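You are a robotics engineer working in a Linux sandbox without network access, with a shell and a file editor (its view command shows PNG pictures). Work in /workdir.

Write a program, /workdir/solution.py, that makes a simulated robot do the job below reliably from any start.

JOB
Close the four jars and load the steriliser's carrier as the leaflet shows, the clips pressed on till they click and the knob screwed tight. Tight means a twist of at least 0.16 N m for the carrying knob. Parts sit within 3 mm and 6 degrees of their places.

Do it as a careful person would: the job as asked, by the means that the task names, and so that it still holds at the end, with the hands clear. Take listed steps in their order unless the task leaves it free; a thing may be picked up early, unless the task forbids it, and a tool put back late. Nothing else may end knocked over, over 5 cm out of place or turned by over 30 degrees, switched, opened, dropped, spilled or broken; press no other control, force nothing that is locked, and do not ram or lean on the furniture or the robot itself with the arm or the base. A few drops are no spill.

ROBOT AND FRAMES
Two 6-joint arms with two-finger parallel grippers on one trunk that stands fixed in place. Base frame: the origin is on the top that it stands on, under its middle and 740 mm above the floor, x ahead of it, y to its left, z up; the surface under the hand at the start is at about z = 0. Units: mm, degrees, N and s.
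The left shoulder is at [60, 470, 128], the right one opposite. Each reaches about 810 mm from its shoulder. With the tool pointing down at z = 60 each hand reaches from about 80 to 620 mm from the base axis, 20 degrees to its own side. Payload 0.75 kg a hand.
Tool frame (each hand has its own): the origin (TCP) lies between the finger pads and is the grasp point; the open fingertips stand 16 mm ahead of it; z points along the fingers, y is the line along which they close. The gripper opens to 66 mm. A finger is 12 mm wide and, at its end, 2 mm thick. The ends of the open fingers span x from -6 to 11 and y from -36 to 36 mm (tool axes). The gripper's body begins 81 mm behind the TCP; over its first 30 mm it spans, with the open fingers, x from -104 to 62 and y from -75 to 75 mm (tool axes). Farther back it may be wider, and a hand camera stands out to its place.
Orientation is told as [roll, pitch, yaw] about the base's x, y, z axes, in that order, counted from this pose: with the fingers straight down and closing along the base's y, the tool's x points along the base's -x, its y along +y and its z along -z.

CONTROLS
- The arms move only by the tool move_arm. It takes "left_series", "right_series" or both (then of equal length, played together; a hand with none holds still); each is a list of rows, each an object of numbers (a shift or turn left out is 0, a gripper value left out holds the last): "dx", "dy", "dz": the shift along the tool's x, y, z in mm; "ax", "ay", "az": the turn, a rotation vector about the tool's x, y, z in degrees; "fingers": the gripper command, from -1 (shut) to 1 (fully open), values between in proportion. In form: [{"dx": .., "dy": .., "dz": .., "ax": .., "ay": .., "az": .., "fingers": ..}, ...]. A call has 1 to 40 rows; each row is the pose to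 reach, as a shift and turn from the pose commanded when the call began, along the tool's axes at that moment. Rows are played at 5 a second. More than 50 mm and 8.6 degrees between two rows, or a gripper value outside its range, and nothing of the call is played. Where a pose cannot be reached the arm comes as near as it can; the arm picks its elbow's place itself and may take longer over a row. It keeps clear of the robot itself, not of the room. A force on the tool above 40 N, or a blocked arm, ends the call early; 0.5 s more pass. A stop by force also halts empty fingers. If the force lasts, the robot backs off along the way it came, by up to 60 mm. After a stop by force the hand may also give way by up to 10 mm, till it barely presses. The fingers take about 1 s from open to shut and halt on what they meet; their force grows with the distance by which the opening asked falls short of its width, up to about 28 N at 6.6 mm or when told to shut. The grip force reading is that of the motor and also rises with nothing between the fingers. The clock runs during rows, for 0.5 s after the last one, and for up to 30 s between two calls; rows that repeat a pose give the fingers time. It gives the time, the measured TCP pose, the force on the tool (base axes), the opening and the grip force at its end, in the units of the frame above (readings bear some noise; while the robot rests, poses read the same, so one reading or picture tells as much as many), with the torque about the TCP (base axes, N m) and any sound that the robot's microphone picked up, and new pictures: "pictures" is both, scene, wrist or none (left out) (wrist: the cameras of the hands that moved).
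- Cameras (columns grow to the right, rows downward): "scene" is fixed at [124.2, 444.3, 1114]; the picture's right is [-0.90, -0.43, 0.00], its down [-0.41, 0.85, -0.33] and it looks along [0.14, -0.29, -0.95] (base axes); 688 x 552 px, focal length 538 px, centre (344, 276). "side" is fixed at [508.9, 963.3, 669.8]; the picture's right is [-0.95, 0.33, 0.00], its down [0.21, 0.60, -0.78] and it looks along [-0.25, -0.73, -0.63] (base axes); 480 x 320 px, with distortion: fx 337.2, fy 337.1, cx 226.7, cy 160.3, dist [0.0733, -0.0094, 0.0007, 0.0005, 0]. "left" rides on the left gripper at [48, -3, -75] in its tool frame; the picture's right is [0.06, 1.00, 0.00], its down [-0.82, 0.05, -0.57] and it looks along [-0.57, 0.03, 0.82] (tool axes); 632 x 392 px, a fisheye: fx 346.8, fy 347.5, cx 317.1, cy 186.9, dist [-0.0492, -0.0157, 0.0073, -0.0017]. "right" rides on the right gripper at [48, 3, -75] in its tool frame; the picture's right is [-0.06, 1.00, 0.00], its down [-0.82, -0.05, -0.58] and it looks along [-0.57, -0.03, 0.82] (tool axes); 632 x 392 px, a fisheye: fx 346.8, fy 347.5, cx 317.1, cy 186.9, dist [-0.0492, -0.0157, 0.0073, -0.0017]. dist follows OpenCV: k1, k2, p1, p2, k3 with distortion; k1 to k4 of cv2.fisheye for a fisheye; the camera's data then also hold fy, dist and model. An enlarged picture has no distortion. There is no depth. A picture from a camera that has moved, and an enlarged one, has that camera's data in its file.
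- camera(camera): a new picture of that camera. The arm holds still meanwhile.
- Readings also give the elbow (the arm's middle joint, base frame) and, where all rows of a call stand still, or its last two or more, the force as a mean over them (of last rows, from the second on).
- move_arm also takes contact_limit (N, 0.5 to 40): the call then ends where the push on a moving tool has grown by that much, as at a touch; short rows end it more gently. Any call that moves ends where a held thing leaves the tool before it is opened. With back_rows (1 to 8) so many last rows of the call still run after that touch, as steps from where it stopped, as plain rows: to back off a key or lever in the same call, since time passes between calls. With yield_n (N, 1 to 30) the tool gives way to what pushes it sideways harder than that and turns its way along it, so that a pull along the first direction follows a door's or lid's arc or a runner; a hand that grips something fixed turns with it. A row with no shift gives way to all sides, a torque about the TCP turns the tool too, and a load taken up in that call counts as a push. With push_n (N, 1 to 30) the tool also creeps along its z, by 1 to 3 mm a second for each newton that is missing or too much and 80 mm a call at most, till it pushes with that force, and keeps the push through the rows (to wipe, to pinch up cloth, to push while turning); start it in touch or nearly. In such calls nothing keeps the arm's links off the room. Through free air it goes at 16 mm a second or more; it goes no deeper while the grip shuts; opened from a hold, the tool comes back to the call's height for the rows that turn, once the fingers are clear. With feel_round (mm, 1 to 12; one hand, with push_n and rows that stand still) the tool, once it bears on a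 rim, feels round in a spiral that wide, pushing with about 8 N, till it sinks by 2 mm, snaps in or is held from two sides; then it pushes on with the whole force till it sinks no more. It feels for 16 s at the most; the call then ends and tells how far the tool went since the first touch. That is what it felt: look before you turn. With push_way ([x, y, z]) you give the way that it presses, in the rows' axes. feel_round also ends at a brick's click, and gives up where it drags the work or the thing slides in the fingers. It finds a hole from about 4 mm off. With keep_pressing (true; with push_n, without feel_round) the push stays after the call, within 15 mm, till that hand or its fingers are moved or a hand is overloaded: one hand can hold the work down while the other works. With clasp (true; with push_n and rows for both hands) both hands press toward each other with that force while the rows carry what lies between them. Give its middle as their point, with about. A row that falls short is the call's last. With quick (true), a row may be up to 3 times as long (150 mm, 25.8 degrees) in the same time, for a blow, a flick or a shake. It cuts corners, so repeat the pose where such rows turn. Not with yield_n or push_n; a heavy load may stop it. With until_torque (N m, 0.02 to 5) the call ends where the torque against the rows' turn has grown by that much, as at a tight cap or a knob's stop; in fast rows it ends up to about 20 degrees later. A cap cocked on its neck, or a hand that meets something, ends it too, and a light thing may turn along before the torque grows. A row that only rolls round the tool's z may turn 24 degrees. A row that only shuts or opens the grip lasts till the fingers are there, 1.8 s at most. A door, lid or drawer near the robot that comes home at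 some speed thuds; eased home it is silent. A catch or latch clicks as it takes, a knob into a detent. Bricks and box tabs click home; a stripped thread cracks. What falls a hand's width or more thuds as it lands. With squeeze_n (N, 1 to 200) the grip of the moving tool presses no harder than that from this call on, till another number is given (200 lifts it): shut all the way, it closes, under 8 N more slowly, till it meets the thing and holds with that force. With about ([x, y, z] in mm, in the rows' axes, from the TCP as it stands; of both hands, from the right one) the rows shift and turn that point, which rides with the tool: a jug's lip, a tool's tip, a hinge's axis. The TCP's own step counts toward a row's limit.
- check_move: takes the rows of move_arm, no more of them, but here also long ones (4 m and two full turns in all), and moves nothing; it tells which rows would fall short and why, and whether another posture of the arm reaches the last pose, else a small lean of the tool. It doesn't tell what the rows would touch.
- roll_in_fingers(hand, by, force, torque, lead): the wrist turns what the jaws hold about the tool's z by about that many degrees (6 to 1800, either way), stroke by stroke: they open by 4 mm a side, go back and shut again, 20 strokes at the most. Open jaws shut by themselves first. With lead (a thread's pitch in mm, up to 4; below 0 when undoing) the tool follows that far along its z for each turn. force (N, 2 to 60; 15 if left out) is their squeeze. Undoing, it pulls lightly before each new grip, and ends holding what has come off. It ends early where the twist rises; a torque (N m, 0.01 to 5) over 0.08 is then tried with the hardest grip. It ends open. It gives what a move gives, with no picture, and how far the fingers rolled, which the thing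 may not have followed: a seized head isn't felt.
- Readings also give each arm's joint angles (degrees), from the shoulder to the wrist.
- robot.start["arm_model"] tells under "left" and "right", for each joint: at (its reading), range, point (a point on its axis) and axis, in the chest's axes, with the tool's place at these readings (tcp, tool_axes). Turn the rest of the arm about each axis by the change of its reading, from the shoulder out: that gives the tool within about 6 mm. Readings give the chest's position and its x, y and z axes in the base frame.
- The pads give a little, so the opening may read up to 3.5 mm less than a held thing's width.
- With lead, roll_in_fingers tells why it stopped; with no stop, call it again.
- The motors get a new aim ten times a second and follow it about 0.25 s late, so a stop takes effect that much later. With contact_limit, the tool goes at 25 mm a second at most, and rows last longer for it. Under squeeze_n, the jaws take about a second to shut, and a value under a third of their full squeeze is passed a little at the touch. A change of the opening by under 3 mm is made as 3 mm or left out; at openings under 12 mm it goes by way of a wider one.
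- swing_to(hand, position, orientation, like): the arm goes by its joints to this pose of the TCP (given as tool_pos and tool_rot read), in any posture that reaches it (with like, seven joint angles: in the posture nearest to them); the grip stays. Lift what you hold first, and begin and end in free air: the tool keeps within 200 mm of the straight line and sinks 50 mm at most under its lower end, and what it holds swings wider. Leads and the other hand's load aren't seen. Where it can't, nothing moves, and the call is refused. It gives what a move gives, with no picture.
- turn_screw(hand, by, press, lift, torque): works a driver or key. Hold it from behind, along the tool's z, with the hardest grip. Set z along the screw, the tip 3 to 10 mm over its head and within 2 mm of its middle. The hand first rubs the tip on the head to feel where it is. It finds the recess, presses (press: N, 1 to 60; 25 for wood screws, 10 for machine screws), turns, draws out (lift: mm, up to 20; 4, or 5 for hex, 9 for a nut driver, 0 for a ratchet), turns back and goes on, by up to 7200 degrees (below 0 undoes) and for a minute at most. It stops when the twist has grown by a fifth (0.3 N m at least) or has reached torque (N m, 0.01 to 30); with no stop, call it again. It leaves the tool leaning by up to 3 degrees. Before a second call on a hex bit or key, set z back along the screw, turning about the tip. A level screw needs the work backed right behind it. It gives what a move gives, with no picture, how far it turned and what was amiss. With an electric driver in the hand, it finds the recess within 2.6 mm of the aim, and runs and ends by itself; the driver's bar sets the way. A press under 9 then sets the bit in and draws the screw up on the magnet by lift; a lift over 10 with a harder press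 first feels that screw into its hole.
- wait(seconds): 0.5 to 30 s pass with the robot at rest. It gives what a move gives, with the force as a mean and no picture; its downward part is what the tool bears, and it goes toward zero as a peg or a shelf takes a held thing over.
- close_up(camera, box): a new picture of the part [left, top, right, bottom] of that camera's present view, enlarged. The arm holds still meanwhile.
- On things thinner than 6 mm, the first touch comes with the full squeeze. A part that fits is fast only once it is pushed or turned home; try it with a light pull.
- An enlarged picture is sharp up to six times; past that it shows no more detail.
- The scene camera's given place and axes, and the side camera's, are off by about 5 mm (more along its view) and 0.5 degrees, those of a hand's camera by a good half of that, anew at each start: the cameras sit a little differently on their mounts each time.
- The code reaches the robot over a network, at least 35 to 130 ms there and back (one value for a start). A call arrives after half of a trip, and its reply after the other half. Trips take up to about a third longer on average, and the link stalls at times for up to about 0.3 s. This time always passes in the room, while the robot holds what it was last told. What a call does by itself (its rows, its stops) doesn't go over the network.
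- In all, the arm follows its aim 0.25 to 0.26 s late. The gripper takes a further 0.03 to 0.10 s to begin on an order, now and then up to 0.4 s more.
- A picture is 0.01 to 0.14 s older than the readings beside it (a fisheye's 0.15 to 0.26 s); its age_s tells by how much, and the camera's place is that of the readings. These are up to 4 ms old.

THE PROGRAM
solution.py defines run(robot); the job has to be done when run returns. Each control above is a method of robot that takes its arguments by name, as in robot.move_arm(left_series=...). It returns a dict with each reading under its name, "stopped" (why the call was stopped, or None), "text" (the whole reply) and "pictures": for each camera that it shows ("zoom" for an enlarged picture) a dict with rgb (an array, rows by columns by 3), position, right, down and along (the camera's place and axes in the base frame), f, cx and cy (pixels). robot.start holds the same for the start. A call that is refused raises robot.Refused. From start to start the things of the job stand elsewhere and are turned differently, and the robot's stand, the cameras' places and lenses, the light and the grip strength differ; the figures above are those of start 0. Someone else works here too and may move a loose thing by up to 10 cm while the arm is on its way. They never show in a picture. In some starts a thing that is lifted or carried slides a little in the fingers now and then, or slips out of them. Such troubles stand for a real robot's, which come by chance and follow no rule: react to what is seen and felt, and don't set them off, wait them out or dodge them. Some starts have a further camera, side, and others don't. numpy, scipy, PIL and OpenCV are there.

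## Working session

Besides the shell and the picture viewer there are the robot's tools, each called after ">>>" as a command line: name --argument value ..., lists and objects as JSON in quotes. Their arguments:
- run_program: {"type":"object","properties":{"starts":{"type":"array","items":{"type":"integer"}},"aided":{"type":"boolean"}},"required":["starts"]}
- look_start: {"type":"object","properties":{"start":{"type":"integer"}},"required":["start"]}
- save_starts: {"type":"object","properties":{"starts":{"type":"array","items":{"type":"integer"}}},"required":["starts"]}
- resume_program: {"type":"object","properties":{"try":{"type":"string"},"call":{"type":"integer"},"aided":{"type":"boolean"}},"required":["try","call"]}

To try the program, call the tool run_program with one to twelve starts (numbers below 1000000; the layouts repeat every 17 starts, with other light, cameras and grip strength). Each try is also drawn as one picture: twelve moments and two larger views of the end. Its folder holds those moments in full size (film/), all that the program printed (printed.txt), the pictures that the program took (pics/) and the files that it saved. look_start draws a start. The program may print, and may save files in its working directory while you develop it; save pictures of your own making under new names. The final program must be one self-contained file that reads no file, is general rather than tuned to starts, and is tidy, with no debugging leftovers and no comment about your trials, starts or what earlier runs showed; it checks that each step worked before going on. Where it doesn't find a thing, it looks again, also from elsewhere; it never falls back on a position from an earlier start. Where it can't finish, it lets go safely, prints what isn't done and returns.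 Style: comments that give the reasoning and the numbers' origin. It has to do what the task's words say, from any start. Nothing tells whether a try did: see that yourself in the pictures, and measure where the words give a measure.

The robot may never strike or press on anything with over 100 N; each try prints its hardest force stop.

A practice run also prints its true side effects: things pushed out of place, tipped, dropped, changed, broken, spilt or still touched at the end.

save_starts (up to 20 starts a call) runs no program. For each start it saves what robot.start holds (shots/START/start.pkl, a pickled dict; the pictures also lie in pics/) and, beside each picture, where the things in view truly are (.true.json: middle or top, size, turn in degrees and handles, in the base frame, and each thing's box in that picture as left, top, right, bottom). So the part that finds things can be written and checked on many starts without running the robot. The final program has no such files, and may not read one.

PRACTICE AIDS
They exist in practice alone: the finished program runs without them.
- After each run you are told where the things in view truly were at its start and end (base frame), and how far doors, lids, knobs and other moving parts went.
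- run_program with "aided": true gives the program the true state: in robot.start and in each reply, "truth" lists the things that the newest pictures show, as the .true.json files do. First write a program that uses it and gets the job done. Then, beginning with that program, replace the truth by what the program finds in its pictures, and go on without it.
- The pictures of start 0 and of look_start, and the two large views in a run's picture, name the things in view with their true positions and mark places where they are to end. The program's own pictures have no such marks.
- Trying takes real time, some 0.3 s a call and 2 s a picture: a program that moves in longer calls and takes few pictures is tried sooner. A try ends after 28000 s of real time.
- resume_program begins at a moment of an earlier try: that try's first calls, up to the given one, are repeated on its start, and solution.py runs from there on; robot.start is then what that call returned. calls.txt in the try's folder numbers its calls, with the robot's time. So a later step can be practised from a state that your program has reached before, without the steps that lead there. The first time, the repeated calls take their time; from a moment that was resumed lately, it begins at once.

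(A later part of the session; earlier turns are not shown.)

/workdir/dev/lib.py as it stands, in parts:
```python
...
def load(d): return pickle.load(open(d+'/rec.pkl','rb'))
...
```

```bash
cd /workdir; cat src/k_job.py
```

```text
# ---------------------------------------------------------------------------------------------
# The job
# ---------------------------------------------------------------------------------------------

# The knob drops 3.5 mm over its stud before the thread begins; it sinks by 1.25 mm a turn.
THREAD, PITCH = 8.5, 1.25
TIGHT = 0.42    # N m as read: twice what is asked, with the wrist's friction on top


class Seat:
    """A place for one thing, given in the carrier's frame. In a stack it is centred on the seat below."""

    def __init__(self, kind, local, below=None):
        self.kind, self.local, self.below, self.thing = kind, local, below, None

    @property
    def stack(self):
        return [self.below.thing, *self.below.stack] if self.below else []

    def pose(self, carrier):
        pose = carrier.pose @ self.local
        if self.below:
            pose[:2, 3] = self.below.thing.pose[:2, 3]
        return pose

    def miss(self, thing, carrier):
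        """A thing's shift from this seat along the seat's axes, and its turn about the upright."""
        local = inverse(self.pose(carrier)) @ thing.pose
        return local[:3, 3], wrap(bearing(local[:3, 0]), 360 / len(HANDLING[self.kind].turns))


def leaflet_steps():
    """The leaflet's steps in their order, each a list of seats that may be filled in any order.

    Its view from above, with the tube at the top, gives each jar's ring and each seal's tab, and
    has all clips lie crosswise.
    """
    stacks = []
    for jar, ring, tab in zip(JARS, (135, 45, 225, 315), (135, 45, 45, 135)):
        foot, stack = turn("z", ring) @ shift(RING_RADIUS, 0, SEAT_LEVEL) @ turn("z", -ring), [None]
        for kind, height, yaw in ((jar, 0, 0), (SEAL, 77, tab), (LID, 74.1, 0), (CLIP, 91.1, 0)):
            stack.append(Seat(kind, foot @ shift(0, 0, height) @ turn("z", yaw), stack[-1]))
        stacks.append(stack[1:])
    return [*map(list, zip(*stacks)), [Seat(KNOB, shift(0, 0, WASHER_TOP))], [Seat(THERMOMETER, shift(0, TUBE_Y, SEAT_LEVEL))]]


def askew(tools, direction):
    """A cost for fingers that do not close along this direction."""
    return 2 * np.sin(np.radians(bearing(tools[:, :3, 1]) - bearing(direction))) ** 2


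def all_round(pose, make, *arguments):
    """The tool poses that make() gives for each tilt, at each turn about the pose's z axis."""
    height, *rest = arguments
    return ((pose @ turn("z", ROUND))[:, None] @ np.array([make(height, tilt, *rest) for tilt in TILTS])).reshape(-1, 4, 4)


class Job(Hands):
    SPARE_TRIES = 10    # for each thing

    def __init__(self, robot):
        super().__init__(robot)
        self.steps = leaflet_steps()
        self.failures = []      # (thing, arm, grip) of the moves that went wrong
        self.move = None
        self.tight = False

    @property
    def seated(self):
        return [seat.thing for step in self.steps for seat in step if seat.thing]

    def loose(self, kind):
        return [thing for thing in self.all(kind) if thing not in self.seated]

    # ----- one thing

    def choose(self, seats):
        """The next thing and its seat: as few things as possible should have to change hands."""
        things = list(dict.fromkeys(thing for seat in seats for thing in self.loose(seat.kind)))
        handling = HANDLING[seats[0].kind]
        places = np.array([seat.pose(self.carrier) for seat in seats])
        at_things = grip_costs(self.arms, handling, np.array([thing.pose for thing in things]))
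        costs = np.minimum(at_things[:, None] + 1.5 * grip_costs(self.arms, handling, places), 4).min(3)
        for (i, thing), (j, seat) in itertools.product(enumerate(things), enumerate(seats)):
            costs[i, j] += 1e3 * (thing.kind is not seat.kind) + 2 * sum(failed is thing for failed, *_ in self.failures)
            # One that lies askew on a seat has to be seen to before another is put there.
            costs[i, j] -= 100 * (length((thing.pose - places[j])[:2, 3]) < 35)
        pairs = zip(*optimize.linear_sum_assignment(costs.min(2)))
        i, j = min(pairs, key=lambda pair: np.min(costs[pair] + [arm in self.parked for arm in self.arms]))
        return things[i], seats[j]

    def fetch(self, thing, seat):
        """Get the thing into a grip that can seat it, by way of the table where it needs another."""
        for _ in range(6):
            under = [other for other in self.seated if length((other.pose - thing.pose)[:2, 3]) < 20]
            here, there = self.blocks(thing, *under), self.blocks(thing, *seat.stack)
            self.move = thing, None, None
            arm, grip, stop = plan(self.arms, thing, seat.pose(self.carrier), here, there,
                                   [failure[1:] for failure in self.failures])
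            self.move = thing, arm, grip
            self.take(arm, thing, grip, here)
            if stop is None:
                return
            self.put_down(stop, here)
        raise Trouble(f"the {thing.kind.name} does not get to its place")

    def put_in(self, seat):
        """Lower the load into its seat. Where it lands on the rim, it is lifted and aimed anew."""
        load = self.load
        hosts = [thing for thing in seat.stack if thing.kind is not LID] or [self.carrier]     # glass hardly shows
        load.arm.heard = ""
        for _ in range(3):
            tool = self.carry(seat.pose(self.carrier), self.blocks(load.thing, *seat.stack), hosts)
            self.cur=(tool,seat);snap(self)  # DEV
            mouth = load.handling.mouth
            if seat.kind is KNOB:
                if self.lower(tool, mouth, THREAD - 4) < mouth + 2 and self.start_thread(tool):
                    return tool
            elif self.lower(tool, mouth, load.grip.drop or -1.5) < max(0.6 * mouth, load.grip.drop + 4.5):
                return tool
            load.arm.go(load.arm.line(shift(0, 0, load.handling.lift) @ tool), pace=10)
        raise Trouble(f"the {seat.kind.name} does not go in")

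    def fill(self, thing, seat):
        if not self.load:
            self.fetch(thing, seat)
        arm = self.load.arm
        tool = self.put_in(seat)
        self.let_go()
        if seat.kind is KNOB:
            thing.pose = shift(0, 0, THREAD) @ seat.pose(self.carrier)
        elif seat.kind is CLIP and "snap" in arm.heard:
            thing.pose = seat.pose(self.carrier)    # a soft one snaps on while it is lowered
        else:
            thing.pose = self.look_at(arm, thing, tool, 5)
            offset, _ = seat.miss(thing, self.carrier)
            log('LET GO',thing.kind.name,*seat.miss(thing,self.carrier),lean(thing.pose));truth(thing.kind.name,thing.middle)  # DEV
            # A seal or a clip stands high, and may lean, until it is pressed; the tube has some play.
            high, leaning = (7, 9) if seat.kind in (SEAL, CLIP, THERMOMETER) else (4.5, 3.5)
            if length(offset[:2]) > 4.5 or abs(offset[2]) > high or lean(thing.pose) > leaning:
                raise Trouble(f"the {thing.kind.name} sits askew")
        if seat.kind is SEAL:
            self.press_seal(arm, thing, seat, tool)
        if seat.kind is CLIP and "snap" not in arm.heard:
            self.press_clip(arm, thing, seat, tool)
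        seat.thing = thing
        log('PLACED',thing.kind.name,*seat.miss(thing,self.carrier),lean(thing.pose),'t',arm.reply['t']);truth(thing.kind.name,thing.middle);snap(self)  # DEV

    # ----- seals and clips

    def press(self, arm, thing, seat, top, opening, direction, forces):
        """Press with the fingertips on the thing's top, harder step by step, or till it snaps."""
        flat = shift(*thing.pose[:2, 3], seat.pose(self.carrier)[2, 3]) @ turn("z", bearing(direction))
        tools = all_round(flat, touch, top)
        tool = self.reach_over(arm, tools, opening, self.blocks(thing, *seat.stack), askew(tools, direction))
        arm.settle(shift(0, 0, 8) @ tool, TIP, UP, (0.8, 0.8, 2))
        arm.advance(shift(0, 0, -2) @ tool)
        for force in forces:
            log('  press',arm.miss(tool,TIP),arm.reply[arm.side+'_wrist_force'],arm.reply['stopped'],arm.reply.get('heard'))  # DEV
            if arm.reply["stopped"] or "snap" in arm.heard:
                break
            arm.bear_down(force)
        log('  press',arm.miss(tool,TIP),arm.reply[arm.side+'_wrist_force'],arm.reply['stopped'],arm.reply.get('heard'))  # DEV
        arm.go(arm.line(shift(0, 0, 20) @ tool), pace=10)

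    def square_seal(self, arm, seal, seat):
        """Pinch seal and flange together. That centres the seal, and the jar is turned with its tab."""
        axis = shift(*seal.pose[:2, 3] / 2 + seat.below.thing.pose[:2, 3] / 2, SEAT_LEVEL)
        tools = all_round(axis, pinch, 74.5, 2)
        on_tab = askew(tools, seal.pose[:3, 0]) < 0.4       # within 27 degrees of it
        tool = self.reach_over(arm, tools, FULL_OPENING, self.blocks(seal, *seat.stack),
                               np.where(on_tab, np.inf, askew(tools, seal.pose[:3, 2])))
        arm.settle(tool, TIP, UP, (1.2, 1.2, 1.3))
        arm.set_fingers(0)
        _, yaw = seat.miss(seal, self.carrier)
        arm.advance(axis @ turn("z", -yaw) @ inverse(axis) @ tool)
        seal.pose = axis @ turn("z", -yaw) @ inverse(axis) @ seal.pose
        self.open_up(arm, FULL_OPENING)

    def press_seal(self, arm, seal, seat, tool):
        """A seal rests on the lip's chamfer until it is pushed down on both sides, with some 10 N."""
        for done in range(4):
            if lean(seal.pose) > 2.2 or abs(seat.miss(seal, self.carrier)[1]) > 2.5:
                self.square_seal(arm, seal, seat)
                seal.pose = self.look_at(arm, seal, tool, 4)
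            self.press(arm, seal, seat, 4, 50, seal.pose[:3, 2], [9, 9])
            seal.pose = self.look_at(arm, seal, tool, 4)
            log('PRESSED',*seat.miss(seal,self.carrier),lean(seal.pose));truth('seal',seal.middle)  # DEV
            if lean(seal.pose) < 1.3 + 0.4 * done and abs(seat.miss(seal, self.carrier)[1]) < 2.5 + 0.5 * done:
                return
        raise Trouble("the seal does not lie flat")

    def press_clip(self, arm, clip, seat, tool):
        """Press till it snaps. It cannot be shifted afterwards, so it has to sit true before."""
        seal = seat.stack[1]
        for _ in range(3):
            # The jar has 2 mm of play in its ring, and the clip may have pushed it.
            fit = self.fit(arm, seal, 3, settled=True)
            if fit.score > 0.5 and fit.seen > 0.25:
                seat.below.thing.pose[:2, 3] = seal.pose[:2, 3] = fit.pose[:2, 3]
            offset, yaw = seat.miss(clip, self.carrier)
            log('CLIP',offset,yaw,lean(clip.pose))  # DEV
            if abs(offset[1]) > 2 or abs(yaw) > 3:
                raise Trouble("the clip sits askew")
            # The robot ends a push at 40 N.
            self.press(arm, clip, seat, 10.4, 0, clip.pose[:3, 1], [4] * 10)
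            if "snap" in arm.heard:
                clip.pose = seat.pose(self.carrier)
                return
            arm.set_fingers(50)
            clip.pose = self.look_at(arm, clip, tool, 5)
        raise Trouble("the clip does not snap on")

    # ----- the knob

    @staticmethod
    def stroke(arm, tool):
        """The readings between which the wrist rolls the knob.

        A leaning tool tips its pads as it rolls, and is rolled only as far as keeps that under 11 degrees.
        """
        tilt = 180 - lean(tool)
        if tilt < 11:
            return -150, 150
        half = np.degrees(np.arcsin(np.sin(np.radians(11)) / np.sin(np.radians(tilt))))
        return np.clip(arm.solve(tool)[5] + [-half, half], -160, 160)

    @staticmethod
    def twist(arm):
        """The torque on the wrist's last joint. Its friction makes up about 0.05 N m of it."""
        return abs(arm.read_pose(arm.reply)[:3, 2] @ arm.reply[arm.side + "_wrist_torque"])

    def spin(self, arm, last):
        """Roll the knob on to this reading of the wrist; tells whether it has met resistance."""
        # With 14 N the pads slip at about 0.35 N m, which spares the thread when the knob seats.
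        arm.set_fingers(0, 14)
        for part in np.diff(np.linspace(arm.aim[5], last, int((last - arm.aim[5]) / 100) + 2)):
            stopped = arm.roll(part, 15, until_torque=0.15)
            log('  roll',arm.joints[5].round(1),round(self.twist(arm),2),arm.tool()[:3,3],arm.reply[arm.side+'_wrist_force'],stopped,arm.reply.get('heard'))  # DEV
            if stopped or self.twist(arm) > 0.2:
                return True
        return False

    def wring(self, arm):
        """Tighten with the full grip. The soft wrist gives 0.16 N m a degree, so single degrees dose it."""
        arm.set_fingers(0)
        twists = []
        while len(twists) < 14 and max(twists, default=0) < TIGHT:
            stopped = arm.roll(1, 2)
            log('  tighten',arm.joints[5].round(1),round(self.twist(arm),2),stopped,arm.reply.get('heard'))  # DEV
            if stopped:
                raise Trouble(f"the {arm.side} arm was stopped: {stopped}")
            twists.append(self.twist(arm))
        # Where the pads slip short of that, a steady 0.3 N m still leaves 0.16 beyond the most friction.
        return twists[-1] >= TIGHT or np.mean(twists[-6:]) > 0.3

    def start_thread(self, tool):
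        """Give the knob a first turn, and try with a pull of some 5 N whether the thread has taken."""
        arm = self.load.arm
        arm.roll(min(120, self.stroke(arm, tool)[1] - arm.aim[5]), 12, until_torque=0.25)
        before = arm.tool()
        arm.follow(arm.line(shift(0, 0, 8) @ before), pace=4, learn=False)
        log('PULL',arm.tool()[2,3]-before[2,3],arm.reply[arm.side+'_wrist_force'],arm.opening)  # DEV
        return arm.tool()[2, 3] - before[2, 3] < 4

    def tighten_knob(self):
        """Screw the knob down stroke by stroke, with the hand following it."""
        seat, handling = self.steps[4][0], HANDLING[KNOB]
        knob, place, blocks = seat.thing, seat.pose(self.carrier), self.blocks(seat.thing)
        costs = grip_costs(self.arms, handling, place[None], blocks)[0] + [2 * grip.cost for grip in handling.grips]
        best = np.unravel_index(costs.argmin(), costs.shape)
        arm, grip = self.arms[best[0]], handling.grips[best[1]]
        self.use(arm)
        arm.set_fingers(grip.opening)
        tool = best_turn(arm, knob, grip, place, blocks)[0] @ grip.pose
        with contextlib.suppress(Lost):     # it cannot leave its post, which tells its place well enough
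            knob.pose[:2, 3] = self.look_at(arm, knob, tool, 4, settled=True)[:2, 3]
        tool = shift(*(knob.pose - place)[:2, 3]) @ tool
        first, last = self.stroke(arm, tool)
        log('KNOB',arm.side,180-lean(tool),first,last,(knob.pose-place)[:3,3])  # DEV
        felt = False
        for done in range(int(3 * THREAD / PITCH * 360 / (last - first))):
            # Tipped pads may bind, so resistance is tried with a fresh grip in the middle of a stroke.
            roll = (first + last) / 2 if felt else first
            start = arm.tool(np.append(arm.solve(shift(0, 0, knob.pose[2, 3] - WASHER_TOP) @ tool)[:5], roll))
            if done:
                arm.go([np.append(arm.joints[:5], roll)])
            else:
                self.go_to(arm, start @ BACK_OFF)
                arm.go(arm.line(start), pace=10)
            arm.settle(start, [0, 0, 0], UP, (0.8, 0.8, 2))
            tight = felt and self.wring(arm)
            felt = not felt and self.spin(arm, last)
            knob.pose[2, 3] = max(WASHER_TOP, knob.pose[2, 3] - PITCH * (arm.joints[5] - roll) / 360)
            arm.set_fingers(grip.opening)
            if tight:
                break
        self.open_up(arm, grip.opening)
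        log('TIGHT',tight,done,knob.pose[:3,3],'t',arm.reply['t'])  # DEV
        with contextlib.suppress(Lost):     # unseen, its height goes by the turns
            knob.pose = self.look_at(arm, knob, tool, 4)
        log('TIGHT',knob.pose[:3,3])  # DEV
        if not tight or knob.pose[2, 3] > WASHER_TOP + 3.5:
            raise Trouble("the knob does not come tight on its washer")
        self.tight = True
        snap(self)  # DEV

    # ----- the whole job

    def attempt(self, action, tries):
        """Do something, and after each trouble put things in order and try again."""
        trouble = None
        for _ in range(tries):
            try:
                self.recover(trouble)
                return action()
            except Trouble as new:
                print("Trouble:", new)
                log('TROUBLE',new,_tb.format_exc().splitlines()[-6:-1:2]);snap(self)  # DEV
                trouble = new
                if self.move:
                    self.failures.append(self.move)
                    self.move = None
        raise trouble

    def recover(self, trouble):
        """Free the hand, and find what has been lost."""
        if self.load:
            self.confirm_load()
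            # The thermometer's stand has less play than its tube, so the thermometer is kept in hand.
            if self.load.handling.rests:
                self.put_back()
        if not isinstance(trouble, Lost):
            return
        lost = trouble.thing
        self.lost.append(lost)
        if lost in (self.carrier, *self.seated):
            # The carrier may have been pushed. Only what is missed three times is taken to have left it.
            if self.follow_carrier() or lost is self.carrier or self.lost.count(lost) < 3:
                return
            for seat in itertools.chain(*self.steps):
                if lost in (seat.thing, *seat.stack):
                    seat.thing = None
        self.things.remove(lost)
        self.find(lost.kind, lost)

    def follow_carrier(self):
        """Find the carrier, and tell whether it has been pushed; what stands in it has gone along."""
        self.clear_view()
        pose = self.carrier.pose
        for spread, step, yaws in ((120, 4, np.arange(-40, 41, 4)), (4, 0.8, [0, -2, 2])):
            view = self.close_up(apply(pose, CARRIER.points * (1 + spread / 107)))
            fit = locate(CARRIER_SHAPE, view, pose @ turn("z", yaws), [8, 8, 1, 0.2, 0.2, 5], spread, step)
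            pose = levelled(fit.pose)
        log('carrier now',gap(pose,self.carrier.pose),fit.score)  # DEV
        if fit.score < 0.4:
            raise Lost(self.carrier)
        move = pose @ inverse(self.carrier.pose)
        for thing in (self.carrier, *self.seated):
            thing.pose = move @ thing.pose
        return length(gap(pose, inverse(move) @ pose)) > 4

    def advance(self):
        """Do the next thing in the first step of the leaflet that is not complete."""
        seats = next(filter(None, ([seat for seat in step if seat.thing is None] for step in self.steps)), [])
        if self.steps[4][0].thing and not self.tight:
            return self.tighten_knob()
        if not any(self.loose(seat.kind) for seat in seats):
            self.find(seats[0].kind)
            if not self.loose(seats[0].kind):
                raise Hopeless(f"no {seats[0].kind.name} is to be found")
        self.fill(*self.choose(seats))
        self.move, self.failures = None, []

    def work(self):
        while self.undone():
            self.attempt(self.advance, self.SPARE_TRIES)

    def withdraw(self):
        """Set down what a hand still holds, and fold both arms away."""
        for action in (self.confirm_load, self.put_back, self.set_down):
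            if self.load:
                try_to(action)
        for arm in self.arms:
            try_to(self.park, arm)

    def undone(self):
        names = [seat.kind.name for step in self.steps for seat in step if seat.thing is None]
        return ([f"{name} not in place ({names.count(name)})" for name in dict.fromkeys(names)]
                + ["knob not tight"] * (not self.tight))


def try_to(action, *arguments):
    try:
        action(*arguments)
    except (Trouble, Hopeless) as trouble:
        print("Gave up:", trouble)


def run(robot):
    job = Job(robot)
    try_to(lambda: (job.attempt(job.set_up, 3), job.work()))
    job.withdraw()
    if job.undone():
        print("Not done:", "; ".join(job.undone()))
    else:
        print("The jars are closed and the carrier is loaded.")
```

```bash
cd /workdir; cat dev/rec.py; cat dev/lib.py; cat dev/track.py
```

```text
# ---- development harness (not part of the solution)
import pickle as _pk, time as _tm, traceback as _tb
np.set_printoptions(suppress=True,precision=2,linewidth=220)
def _strip(r):
    if not isinstance(r,dict): return r
    r=dict(r)
    if r.get('pictures'): r['pictures']={k:{a:b for a,b in v.items() if a!='rgb'} for k,v in r['pictures'].items()}
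    return r
class _Rec:
    def __init__(s,robot):
        s._r=robot;s.start=robot.start;s.Refused=robot.Refused;s.calls=[];s.truth=robot.start.get('truth')
    def __getattr__(s,name):
        f=getattr(s._r,name)
        def g(**k):
            try: r=f(**k)
            except s.Refused as e:
                s.calls.append((name,k,('refused',str(e))));log('REFUSED',name,str(e)[:300]);raise
            s.calls.append((name,k,_strip(r)))
            if r.get('truth'): s.truth=r['truth']
            return r
        return g
_out=None;_rec=None;_t0=_tm.time();SAVE={}
def log(*a):
    global _out
    if _out is None: _out=open('out.txt','w')
    print(f'[{len(_rec.calls)+_base if _rec else 0}]',*a,file=_out,flush=True)
def show(view,shape,pose,pillars=(),tag=''):
    im=view.rgb.copy();e,c,fr=shape.outline(view,pose,pillars)
    for u,f in zip(view.pixels(apply(pose,e[:,:3])),fr):
        if np.all(np.abs(u)<5000): cv2.circle(im,(int(u[0]*8),int(u[1]*8)),10 if f else 6,(255,0,255) if f else (0,255,255),-1,cv2.LINE_AA,3)
    cv2.putText(im,f'{len(_rec.calls)+_base} {tag}',(5,30),0,1,(255,255,0),2)
    global _n;_n+=1
    cv2.imwrite(f'v{len(_rec.calls)+_base:04d}_{_n:03d}.jpg',im[...,::-1])
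    SAVE.setdefault('views',[]).append((len(_rec.calls)+_base,pack(view),pose,pillars))
def pack(view): return dict(view.__dict__,layers={},rgb=cv2.imencode('.png',view.rgb)[1],hidden=np.packbits(view.hidden))
_n=0;_base=0
def snap(job):
    K={id(k):k.name for k in KINDS};T={id(t):i for i,t in enumerate(job.things)}
    class P(_pk.Pickler):
        def persistent_id(s,o):
            if isinstance(o,Kind): return ('kind',o.name)
            if isinstance(o,_Rec): return ('robot',)
            if isinstance(o,Handling): return ('handling',next(k.name for k in HANDLING if HANDLING[k] is o))
            if isinstance(o,type) and o.__name__ in globals() and globals()[o.__name__] is o: return ('class',o.__name__)
        def reducer_override(s,o):
            if type(o).__name__ in('Arm','View','Thing','Lead','Job','Hands','Seat','Grip','Load'): return (object.__new__,(type(o),),{k:v for k,v in o.__dict__.items() if k!='layers'})
            return NotImplemented
    with open(f's{len(_rec.calls)+_base:04d}.snap','wb') as f: P(f).dump(job)
def restore(run,call):
    global _base;_base=call
    class U(_pk.Unpickler):
        def persistent_load(s,p): return _rec if p[0]=='robot' else globals()[p[1]] if p[0]=='class' else (lambda k:HANDLING[k] if p[0]=='handling' else k)(next(k for k in KINDS if k.name==p[1]))
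    job=U(open(f'/workdir/runs/{run}/s{call:04d}.snap','rb')).load()
    for v in [job.scene]+[a.lens for a in job.arms]: v.layers={}
    return job
def truth(name,near):
    ts=[t for t in (_rec.truth or []) if name.split()[-1] in t['name']]
    if ts: t=min(ts,key=lambda t:length(np.array(t['centre'])-near));log('   truth',t['name'],t['centre'],t['yaw'],t['tilt'],t['foot_top_z'])
_run=run
def run(robot):
    global _rec
    _rec=_Rec(robot)
    try: _run(_rec)
    except Exception:
        log(_tb.format_exc());print(_tb.format_exc()[-400:])
    finally:
        log('real time',round(_tm.time()-_t0),'cpu',round(_tm.process_time()))
        _pk.dump((_strip(robot.start),_rec.calls,SAVE),open('rec.pkl','wb'))
_fresh=_run
def _run(robot):
    if robot.start['t']<1: return _fresh(robot)
    import glob
    for run_,call in RESUME:
        b=restore(run_,call)
        if abs(max(a.reply['t'] for a in b.arms)-robot.start['t'])<12: break
    else: raise RuntimeError('no snap %s'%robot.start['t'])
    for a in b.arms: a.__dict__.setdefault('sides',None)
    b.move=None
    if 'resumed' in globals(): return resumed(b)
    try_to(b.work);b.withdraw();print(b.undone())
import pickle,glob,sys,time,os
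from PIL import Image
exec(''.join(open(f).read() for f in sorted(glob.glob('/workdir/src/[a-z]_*.py'))))
np.set_printoptions(suppress=True,precision=2,linewidth=220)
def load(d): return pickle.load(open(d+'/rec.pkl','rb'))
def rpy(p,r):
    T=shift(*p);T[:3,:3]=Rotation.from_euler('xyz',r,degrees=True).as_matrix();return T@FINGERS_DOWN
def dots(view,P,im=None,sc=1,col=(255,0,0),r=1):
    if im is None: im=cv2.resize(view.rgb,None,fx=sc,fy=sc,interpolation=cv2.INTER_CUBIC)
    sc=im.shape[1]/view.rgb.shape[1]
    for u in view.pixels(P):
        if np.all(np.abs(u)<5000): cv2.circle(im,(int((u[0]+.5)*sc*8-4),int((u[1]+.5)*sc*8-4)),int(8*r),col,-1,cv2.LINE_AA,3)
    return im
def sheet(ims,f,cols,w=None):
    if w: ims=[cv2.resize(i,(w,int(i.shape[0]*w/i.shape[1])),interpolation=cv2.INTER_AREA) for i in ims]
    H=max(i.shape[0] for i in ims);W=max(i.shape[1] for i in ims);o=np.zeros((H*((len(ims)-1)//cols+1),W*cols,3),np.uint8)
    for k,i in enumerate(ims): o[k//cols*H:k//cols*H+i.shape[0],k%cols*W:k%cols*W+i.shape[1]]=i if i.ndim==3 else i[...,None]
    Image.fromarray(o).save(f)
def stitched(S):
    v=View(S['scene']);big=np.zeros((552*3,688*3,3),np.uint8);c=v.centre*3
    for t in S['tiles']:
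        w=View(t);k=3*v.focal[0]/w.focal[0];x,y=np.rint((c-k*w.centre)/3).astype(int).clip(0)
        g=v.rgb[y:y+184,x:x+229].mean()/w.rgb.mean()
        cv2.warpAffine(np.clip(w.rgb*g,0,255).astype(np.uint8),np.array([[k,0,c[0]-k*w.centre[0]],[0,k,c[1]-k*w.centre[1]]]),big.shape[1::-1],big,cv2.INTER_LINEAR,cv2.BORDER_TRANSPARENT)
    return View(dict(S['scene'],rgb=big,f=v.focal[0]*3,cx=c[0],cy=c[1]))
def log(*a): print(*a)
SAVE={}
def views(run):
    out=[]
    for call,d,pose,pil in load('/workdir/runs/'+run)[2]['views']:
        v=object.__new__(View);v.__dict__.update(d);v.rgb=cv2.imdecode(d['rgb'],1);v.layers={}
        v.hidden=np.unpackbits(d['hidden'])[:v.rgb.shape[0]*v.rgb.shape[1]].reshape(v.rgb.shape[:2])>0
        out.append((call,v,pose,pil))
    return out
import json
def pic(f):
    d=json.load(open(f+'.json'));d['rgb']=np.array(Image.open(f+'.png').convert('RGB'));return d
def loadsnap(f):
    class U(pickle.Unpickler):
        def persistent_load(s,p): return None if p[0]=='robot' else globals()[p[1]] if p[0]=='class' else (lambda k:HANDLING[k] if p[0]=='handling' else k)(next(k for k in KINDS if k.name==p[1]))
    job=U(open(f,'rb')).load()
    for v in [job.scene]+[a.lens for a in job.arms]: v.layers={}
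    return job
def show(*a,**k): pass
# usage: track.py run name  -> true moves of a thing + sounds
exec(open('dev/lib.py').read())
st,calls,S=load('runs/'+sys.argv[1]);last={}
for i,(n,k,r) in enumerate(calls):
    if not isinstance(r,dict): continue
    if r.get('heard'): print(i+1,n,'HEARD',r['heard'],r['t'])
    for j,t in enumerate(r.get('truth') or []):
        if any(a in t['name'] for a in sys.argv[2:]):
            c=np.array(t['centre']);L=last.setdefault(t['name'],[])
            if not L or min(length(c-x) for x in L[-1 if 'jar' in t['name'] else 0:])>3: print(i+1,n,t['name'],t['centre'],t['yaw'],t['tilt']);L.append(c)
```

```bash
cd /workdir; cp -r src /tmp/src_ctx11_start; ls runs | tail -8; grep -nE "TROUBLE|plan|gripped|in hand|PLACED" runs/035_start123/out.txt | cut -c1-260 | head -50
```

```text
033_start114
034_start121
034_start123
034_start127
035_start107
035_start109
035_start121
035_start123
93:[88] plan [('left', 0, 0, [331.0, 158.0])] 1.07
99:[104] gripped 56.0 32.8 skew 0
100:[107] in hand mirabelle jar [-0.21  0.22 -0.31  0.06 -0.29  0.55] score 0.78 0.71 seen 0.76 open 56.0 slide [ 0.43  0.13 -0.68  0.28 -0.23  0.46] 
102:[113] in hand mirabelle jar [ 0.15 -0.01 -0.01  0.01  0.12  0.03] score 0.75 0.76 seen 0.76 open 56.0 slide [ 0.44  0.14 -0.69  0.29 -0.12  0.49] 
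109:[122] PLACED mirabelle jar [-1.11 -1.02  0.75] -0.0004361672734560784 1.9596613813664339 t 230.3
111:[122] plan [('left', 0, 0, [423.0, 147.0])] 1.08
117:[134] gripped 56.0 33.1 skew 0
118:[137] in hand cherry jar [-0.35  0.17 -0.23 -0.01 -0.27 -1.48] score 0.90 0.91 seen 0.76 open 56.0 slide [-0.34 -0.03 -0.74 -0.22 -0.3  -1.26] 
120:[144] in hand cherry jar [ 0.18 -0.02 -0.04  0.01  0.16 -0.04] score 0.89 0.90 seen 0.76 open 56.0 slide [-0.36 -0.04 -0.77 -0.21 -0.13 -1.3 ] 
128:[155] PLACED cherry jar [1.06 0.18 0.68] 1.1541537169890148 0.2685495118507046 t 266.8
130:[155] plan [('left', 0, 0, [413.0, 55.0])] 1.1
136:[167] gripped 56.2 32.2 skew 0
137:[170] in hand bean jar [ 0.9  -0.47  0.16 -0.03  1.43  0.04] score 0.73 0.73 seen 0.76 open 56.2 slide [-1.2   0.04 -0.17 -0.38  1.36  0.32] 
139:[177] in hand bean jar [ 0.11 -0.25 -0.04  0.29  0.03 -0.02] score 0.71 0.73 seen 0.75 open 56.2 slide [-1.12  0.15 -0.21 -0.09  1.39  0.3 ] 
146:[186] PLACED bean jar [0.63 0.3  0.65] 0.2527876580148529 0.07288720421502848 t 301.2
148:[186] plan [('left', 11, 60, [110.0, 200.0]), ('left', 0, 0, [320.0, 65.0])] 4.33
154:[199] gripped 50.1 32.6 skew 0
155:[202] in hand damson jar [-0.83  0.12  0.2  -0.08 -0.17 -0.01] score 0.71 0.73 seen 0.76 open 50.1 slide [-0.38  0.12 -0.22 -0.24 -0.27 -0.24] 
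156:[203] TROUBLE the left arm was stopped: stopped in row 4 (left hand): the force on the tool passed its limit at 40 N (the readings are from after the stop); the commanded pose is now the measured one ['  File "solution.py", line 1383, in go_by_joints', '  
157:[209] plan [('left', 11, 60, [110.0, 200.0]), ('left', 0, 0, [320.0, 65.0])] 4.58
164:[223] gripped 50.1 33.1 skew 0
165:[226] in hand damson jar [-0.82  0.08 -0.06 -0.1   0.13  0.13] score 0.72 0.73 seen 0.73 open 50.1 slide [ 0.35  0.08  0.03 -0.15 -0.05  0.22] 
166:[227] TROUBLE the left arm was stopped: stopped in row 4 (left hand): the force on the tool passed its limit at 40 N (the readings are from after the stop); the commanded pose is now the measured one ['  File "solution.py", line 1383, in go_by_joints', '  
167:[233] plan [('right', 11, 60, [110.0, 160.0]), ('left', 0, 0, [320.0, 65.0])] 4.53
175:[254] gripped 50.1 32.6 skew 0
176:[257] in hand damson jar [-0.37 -0.13 -0.11 -0.02  0.19 -0.32] score 0.71 0.70 seen 0.74 open 50.1 slide [-0.72 -0.12  0.08 -0.11 -0.09 -0.15] 
177:[258] TROUBLE the right arm was stopped: stopped in row 5 (right hand): the force on the tool passed its limit at 40 N (the readings are from after the stop); the commanded pose is now the measured one ['  File "solution.py", line 1383, in go_by_joints', '
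178:[265] plan [('right', 11, 60, [110.0, 160.0]), ('left', 0, 0, [320.0, 65.0])] 4.64
184:[277] gripped 50.1 33.0 skew 0
185:[280] in hand damson jar [-1.09 -0.33  0.5  -0.1  -0.64 -0.27] score 0.73 0.76 seen 0.72 open 50.1 slide [ 0.06 -0.02  0.06 -0.39 -0.33 -0.57] 
186:[281] TROUBLE the right arm was stopped: stopped in row 5 (right hand): the force on the tool passed its limit at 40 N (the readings are from after the stop); the commanded pose is now the measured one ['  File "solution.py", line 1383, in go_by_joints', '
187:[287] plan [('right', 11, 60, [110.0, 160.0]), ('left', 0, 0, [320.0, 65.0])] 5.42
195:[303] gripped 50.1 33.4 skew 0
196:[306] in hand damson jar [-0.44 -0.38 -0.04  0.02 -0.2  -0.05] score 0.67 0.69 seen 0.73 open 50.1 slide [ 0.12  0.14 -1.03  0.01 -0.2  -0.26] 
197:[307] TROUBLE the right arm was stopped: stopped in row 5 (right hand): the force on the tool passed its limit at 40 N (the readings are from after the stop); the commanded pose is now the measured one ['  File "solution.py", line 1383, in go_by_joints', '
198:[313] plan [('left', 11, 60, [110.0, 200.0]), ('left', 0, 0, [320.0, 65.0])] 5.16
204:[330] gripped 50.1 32.3 skew 0
205:[333] in hand damson jar [-0.95 -0.71 -0.1  -0.14  0.04 -0.3 ] score 0.77 0.77 seen 0.77 open 50.1 slide [-1.21 -0.04 -0.66 -0.56 -0.39 -0.44] 
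206:[334] TROUBLE the left arm was stopped: stopped in row 4 (left hand): the force on the tool passed its limit at 40 N (the readings are from after the stop); the commanded pose is now the measured one ['  File "solution.py", line 1383, in go_by_joints', '  
207:[341] plan [('left', 11, 60, [110.0, 200.0]), ('left', 0, 0, [320.0, 65.0])] 6.11
215:[357] gripped 50.3 32.1 skew 0
216:[360] in hand damson jar [-2.62 -1.17 10.76  0.43 -1.02  0.06] score 0.30 0.69 seen 0.77 open 50.3 slide [-0.5   0.18  9.62  0.39 -1.02 -0.23] WIDE !
217:[360] TROUBLE the damson jar hangs askew ['  File "solution.py", line 2022, in take', '    ~~~~~~~~~~~~~~~^^^^^^^^^^', '    raise Trouble(f"the {self.thing.kind.name} hangs askew")']
218:[366] plan [('right', 11, 60, [110.0, 160.0]), ('left', 0, 0, [320.0, 65.0])] 6.19
225:[385] gripped 50.4 31.8 skew 0
226:[388] in hand damson jar [ 3.06 -0.67  9.81 -0.12 -0.94 -0.17] score 0.28 0.65 seen 0.68 open 50.4 slide [ 3.48 -0.06  8.79 -0.34 -1.07 -0.58] WIDE !
227:[388] TROUBLE the damson jar hangs askew ['  File "solution.py", line 2022, in take', '    ~~~~~~~~~~~~~~~^^^^^^^^^^', '    raise Trouble(f"the {self.thing.kind.name} hangs askew")']
228:[393] plan [('right', 11, 60, [110.0, 160.0]), ('left', 0, 0, [320.0, 65.0])] 7.76
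235:[407] gripped 50.1 33.3 skew 0
236:[410] in hand damson jar [-0.6  -0.05  0.01  0.   -0.19 -0.12] score 0.71 0.70 seen 0.73 open 50.1 slide [-0.19 -0.04 -0.76 -0.04 -0.12 -0.21] 
```

```bash
cd /workdir; cat > /tmp/a1.py <<'E'
exec(open('dev/lib.py').read())
st,calls,S=load('runs/035_start123')
for i in list(range(196,206))+list(range(355,362)):
    n,k,r=calls[i]
    if not isinstance(r,dict) or 'left_tool_pos' not in r: print(i+1,n);continue
    rows=k.get('left_series')
    j=[t for t in r.get('truth') or [] if 'damson' in t['name']]
    print(i+1,n,len(rows) if rows else '',r['left_tool_pos'],r['left_tool_rot'],np.array(r['left_joint angles'])[[0,1,3,4,5,6]],r['left_wrist_force'],r['stopped'] and 'STOP',j and j[0]['centre'])
    if rows and len(rows)<30: print('     ',np.array([[x[a] for a in ('dx','dy','dz','ax','ay','az')] for x in rows])[:8].round(1).tolist())
E
python3 /tmp/a1.py
```

```text
197 swing_to  [632.8, -1.7, 55.0] [-1.0, -60.6, -47.2] [ 36.8  57.   50.2  38.6  16.2 -42.7] [-13.1, 7.3, 3.6] None [642.0, -10.0, 41.0]
198 swing_to  [638.2, -7.4, 51.2] [-0.8, -60.5, -47.5] [ 36.9  59.7  45.4  34.4  17.9 -38.5] [-13.4, 6.9, 3.3] None [642.0, -10.0, 41.0]
199 move_arm 3 [638.1, -8.1, 50.9] [-0.1, -60.5, -48.3] [ 37.   59.9  45.1  34.   18.  -38.4] [-13.3, 7.2, 5.5] None [642.0, -10.0, 41.0]
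      [[0.0, 0.0, 0.0, 0.0, 0.0, 0.0], [0.0, 0.0, 0.0, 0.0, 0.0, 0.0], [0.0, 0.0, 0.0, 0.0, 0.0, 0.0]]
200 move_arm 4 [636.7, -8.2, 55.9] [-0.8, -58.8, -47.9] [ 37.   59.6  43.7  29.5  21.  -33.6] [10.4, -6.9, -14.3] None [640.0, -9.0, 45.0]
      [[-36.5, 1.4, -17.9, -0.1, -2.4, 0.4], [-43.4, 1.3, -22.1, -0.1, -2.4, 0.4], [-50.3, 1.3, -26.3, -0.1, -2.4, 0.4], [-50.3, 1.3, -26.3, -0.1, -2.4, 0.4]]
201 wait  [636.6, -8.4, 56.8] [-0.8, -58.9, -48.0] [ 37.   59.5  43.7  29.5  21.  -33.6] [11.9, -7.3, -15.0] None [640.0, -9.0, 46.0]
202 close_up
203 move_arm 16 [633.0, -6.2, 51.5] [-1.0, -57.9, -48.0] [ 37.   59.1  45.1  29.7  21.2 -34. ] [-11.3, 7.4, 0.4] STOP [637.0, -7.0, 41.0]
      [[8.2, -1.2, 2.4, 0.3, 1.1, -0.1], [-4.3, -1.5, -6.0, 0.2, 0.4, 0.1], [-26.5, -2.2, -22.0, 0.1, -1.0, 0.3], [-47.9, -3.2, -38.8, -0.1, -2.4, 0.6], [-68.5, -4.4, -56.5, -0.2, -3.7, 0.8], [-74.9, -15.9, -68.0, 1.3, -2.9, 2.4], [-68.9, -33.9, -74.1, 4.2, -0.3, 5.3], [-62.7, -51.7, -81.3, 7.2, 2.2, 8.1]]
204 swing_to  [632.7, -6.2, 51.6] [-0.8, -57.7, -48.3] [ 37.   59.1  44.9  29.3  21.5 -33.8] [-0.4, 0.7, -5.4] None [636.0, -7.0, 41.0]
205 move_arm 3 [632.7, -6.1, 51.9] [-0.6, -57.6, -48.5] [ 37.   59.   44.9  29.1  21.6 -33.6] [-4.0, 2.4, -5.5] None [636.0, -7.0, 41.0]
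      [[-0.0, -0.0, 0.0, -0.0, 0.0, 0.0], [-0.0, -0.0, 0.0, -0.0, 0.0, 0.0], [-0.0, -0.0, 0.0, -0.0, 0.0, 0.0]]
206 move_arm 3 [637.9, -8.4, 65.4] [-0.1, -59.8, -48.4] [ 37.   59.   43.8  29.6  20.5 -33.9] [17.7, -11.4, -15.0] None [642.0, -10.0, 55.0]
      [[-22.0, 1.4, -8.9, -0.4, -2.3, 0.3], [-43.7, 2.7, -18.5, -0.9, -4.7, 0.6], [-43.7, 2.7, -18.5, -0.9, -4.7, 0.6]]
356 swing_to  [632.8, -5.2, 54.9] [0.3, -59.1, -47.7] [ 37.4  57.8  47.6  28.6  18.  -32.8] [-13.5, 8.9, 3.0] None [641.0, -15.0, 41.0]
357 move_arm 3 [632.3, -7.2, 56.4] [0.8, -59.3, -48.3] [ 37.6  57.9  47.2  28.3  18.1 -32.7] [-14.6, 9.9, 3.6] None [642.0, -15.0, 41.0]
      [[0.0, -0.0, 0.0, -0.0, -0.0, -0.0], [0.0, -0.0, 0.0, -0.0, -0.0, -0.0], [0.0, -0.0, 0.0, -0.0, -0.0, -0.0]]
358 move_arm 4 [629.7, -6.0, 59.5] [0.3, -57.5, -48.2] [ 37.6  57.5  46.4  24.8  20.9 -29.2] [17.7, -12.4, -15.1] None [639.0, -13.0, 43.0]
      [[-39.4, 0.8, -18.8, -0.4, -2.7, 0.5], [-46.2, 0.7, -23.2, -0.4, -2.7, 0.5], [-53.0, 0.7, -27.5, -0.4, -2.7, 0.5], [-53.0, 0.7, -27.5, -0.4, -2.7, 0.5]]
359 wait  [629.9, -6.3, 60.6] [0.4, -57.5, -48.2] [ 37.6  57.4  46.4  24.8  20.9 -29.2] [18.1, -12.0, -14.9] None [639.0, -13.0, 44.0]
360 close_up
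361 move_arm 3 [630.0, -6.2, 61.5] [0.4, -57.6, -48.2] [ 37.6  57.4  46.4  24.8  20.9 -29.2] [17.7, -13.0, -14.3] None [639.0, -13.0, 45.0]
      [[0.0, -0.0, -0.0, 0.0, -0.0, 0.0], [0.0, -0.0, -0.0, 0.0, -0.0, 0.0], [0.0, -0.0, -0.0, 0.0, -0.0, 0.0]]
362 move_arm 2 [632.6, -7.5, 69.2] [0.3, -58.6, -47.9] [ 37.6  57.3  45.6  24.8  20.7 -28.8] [21.0, -14.4, -15.0] None [642.0, -15.0, 53.0]
      [[-9.6, 0.9, -3.4, -0.3, -1.2, 0.1], [-9.6, 0.9, -3.4, -0.3, -1.2, 0.1]]
```

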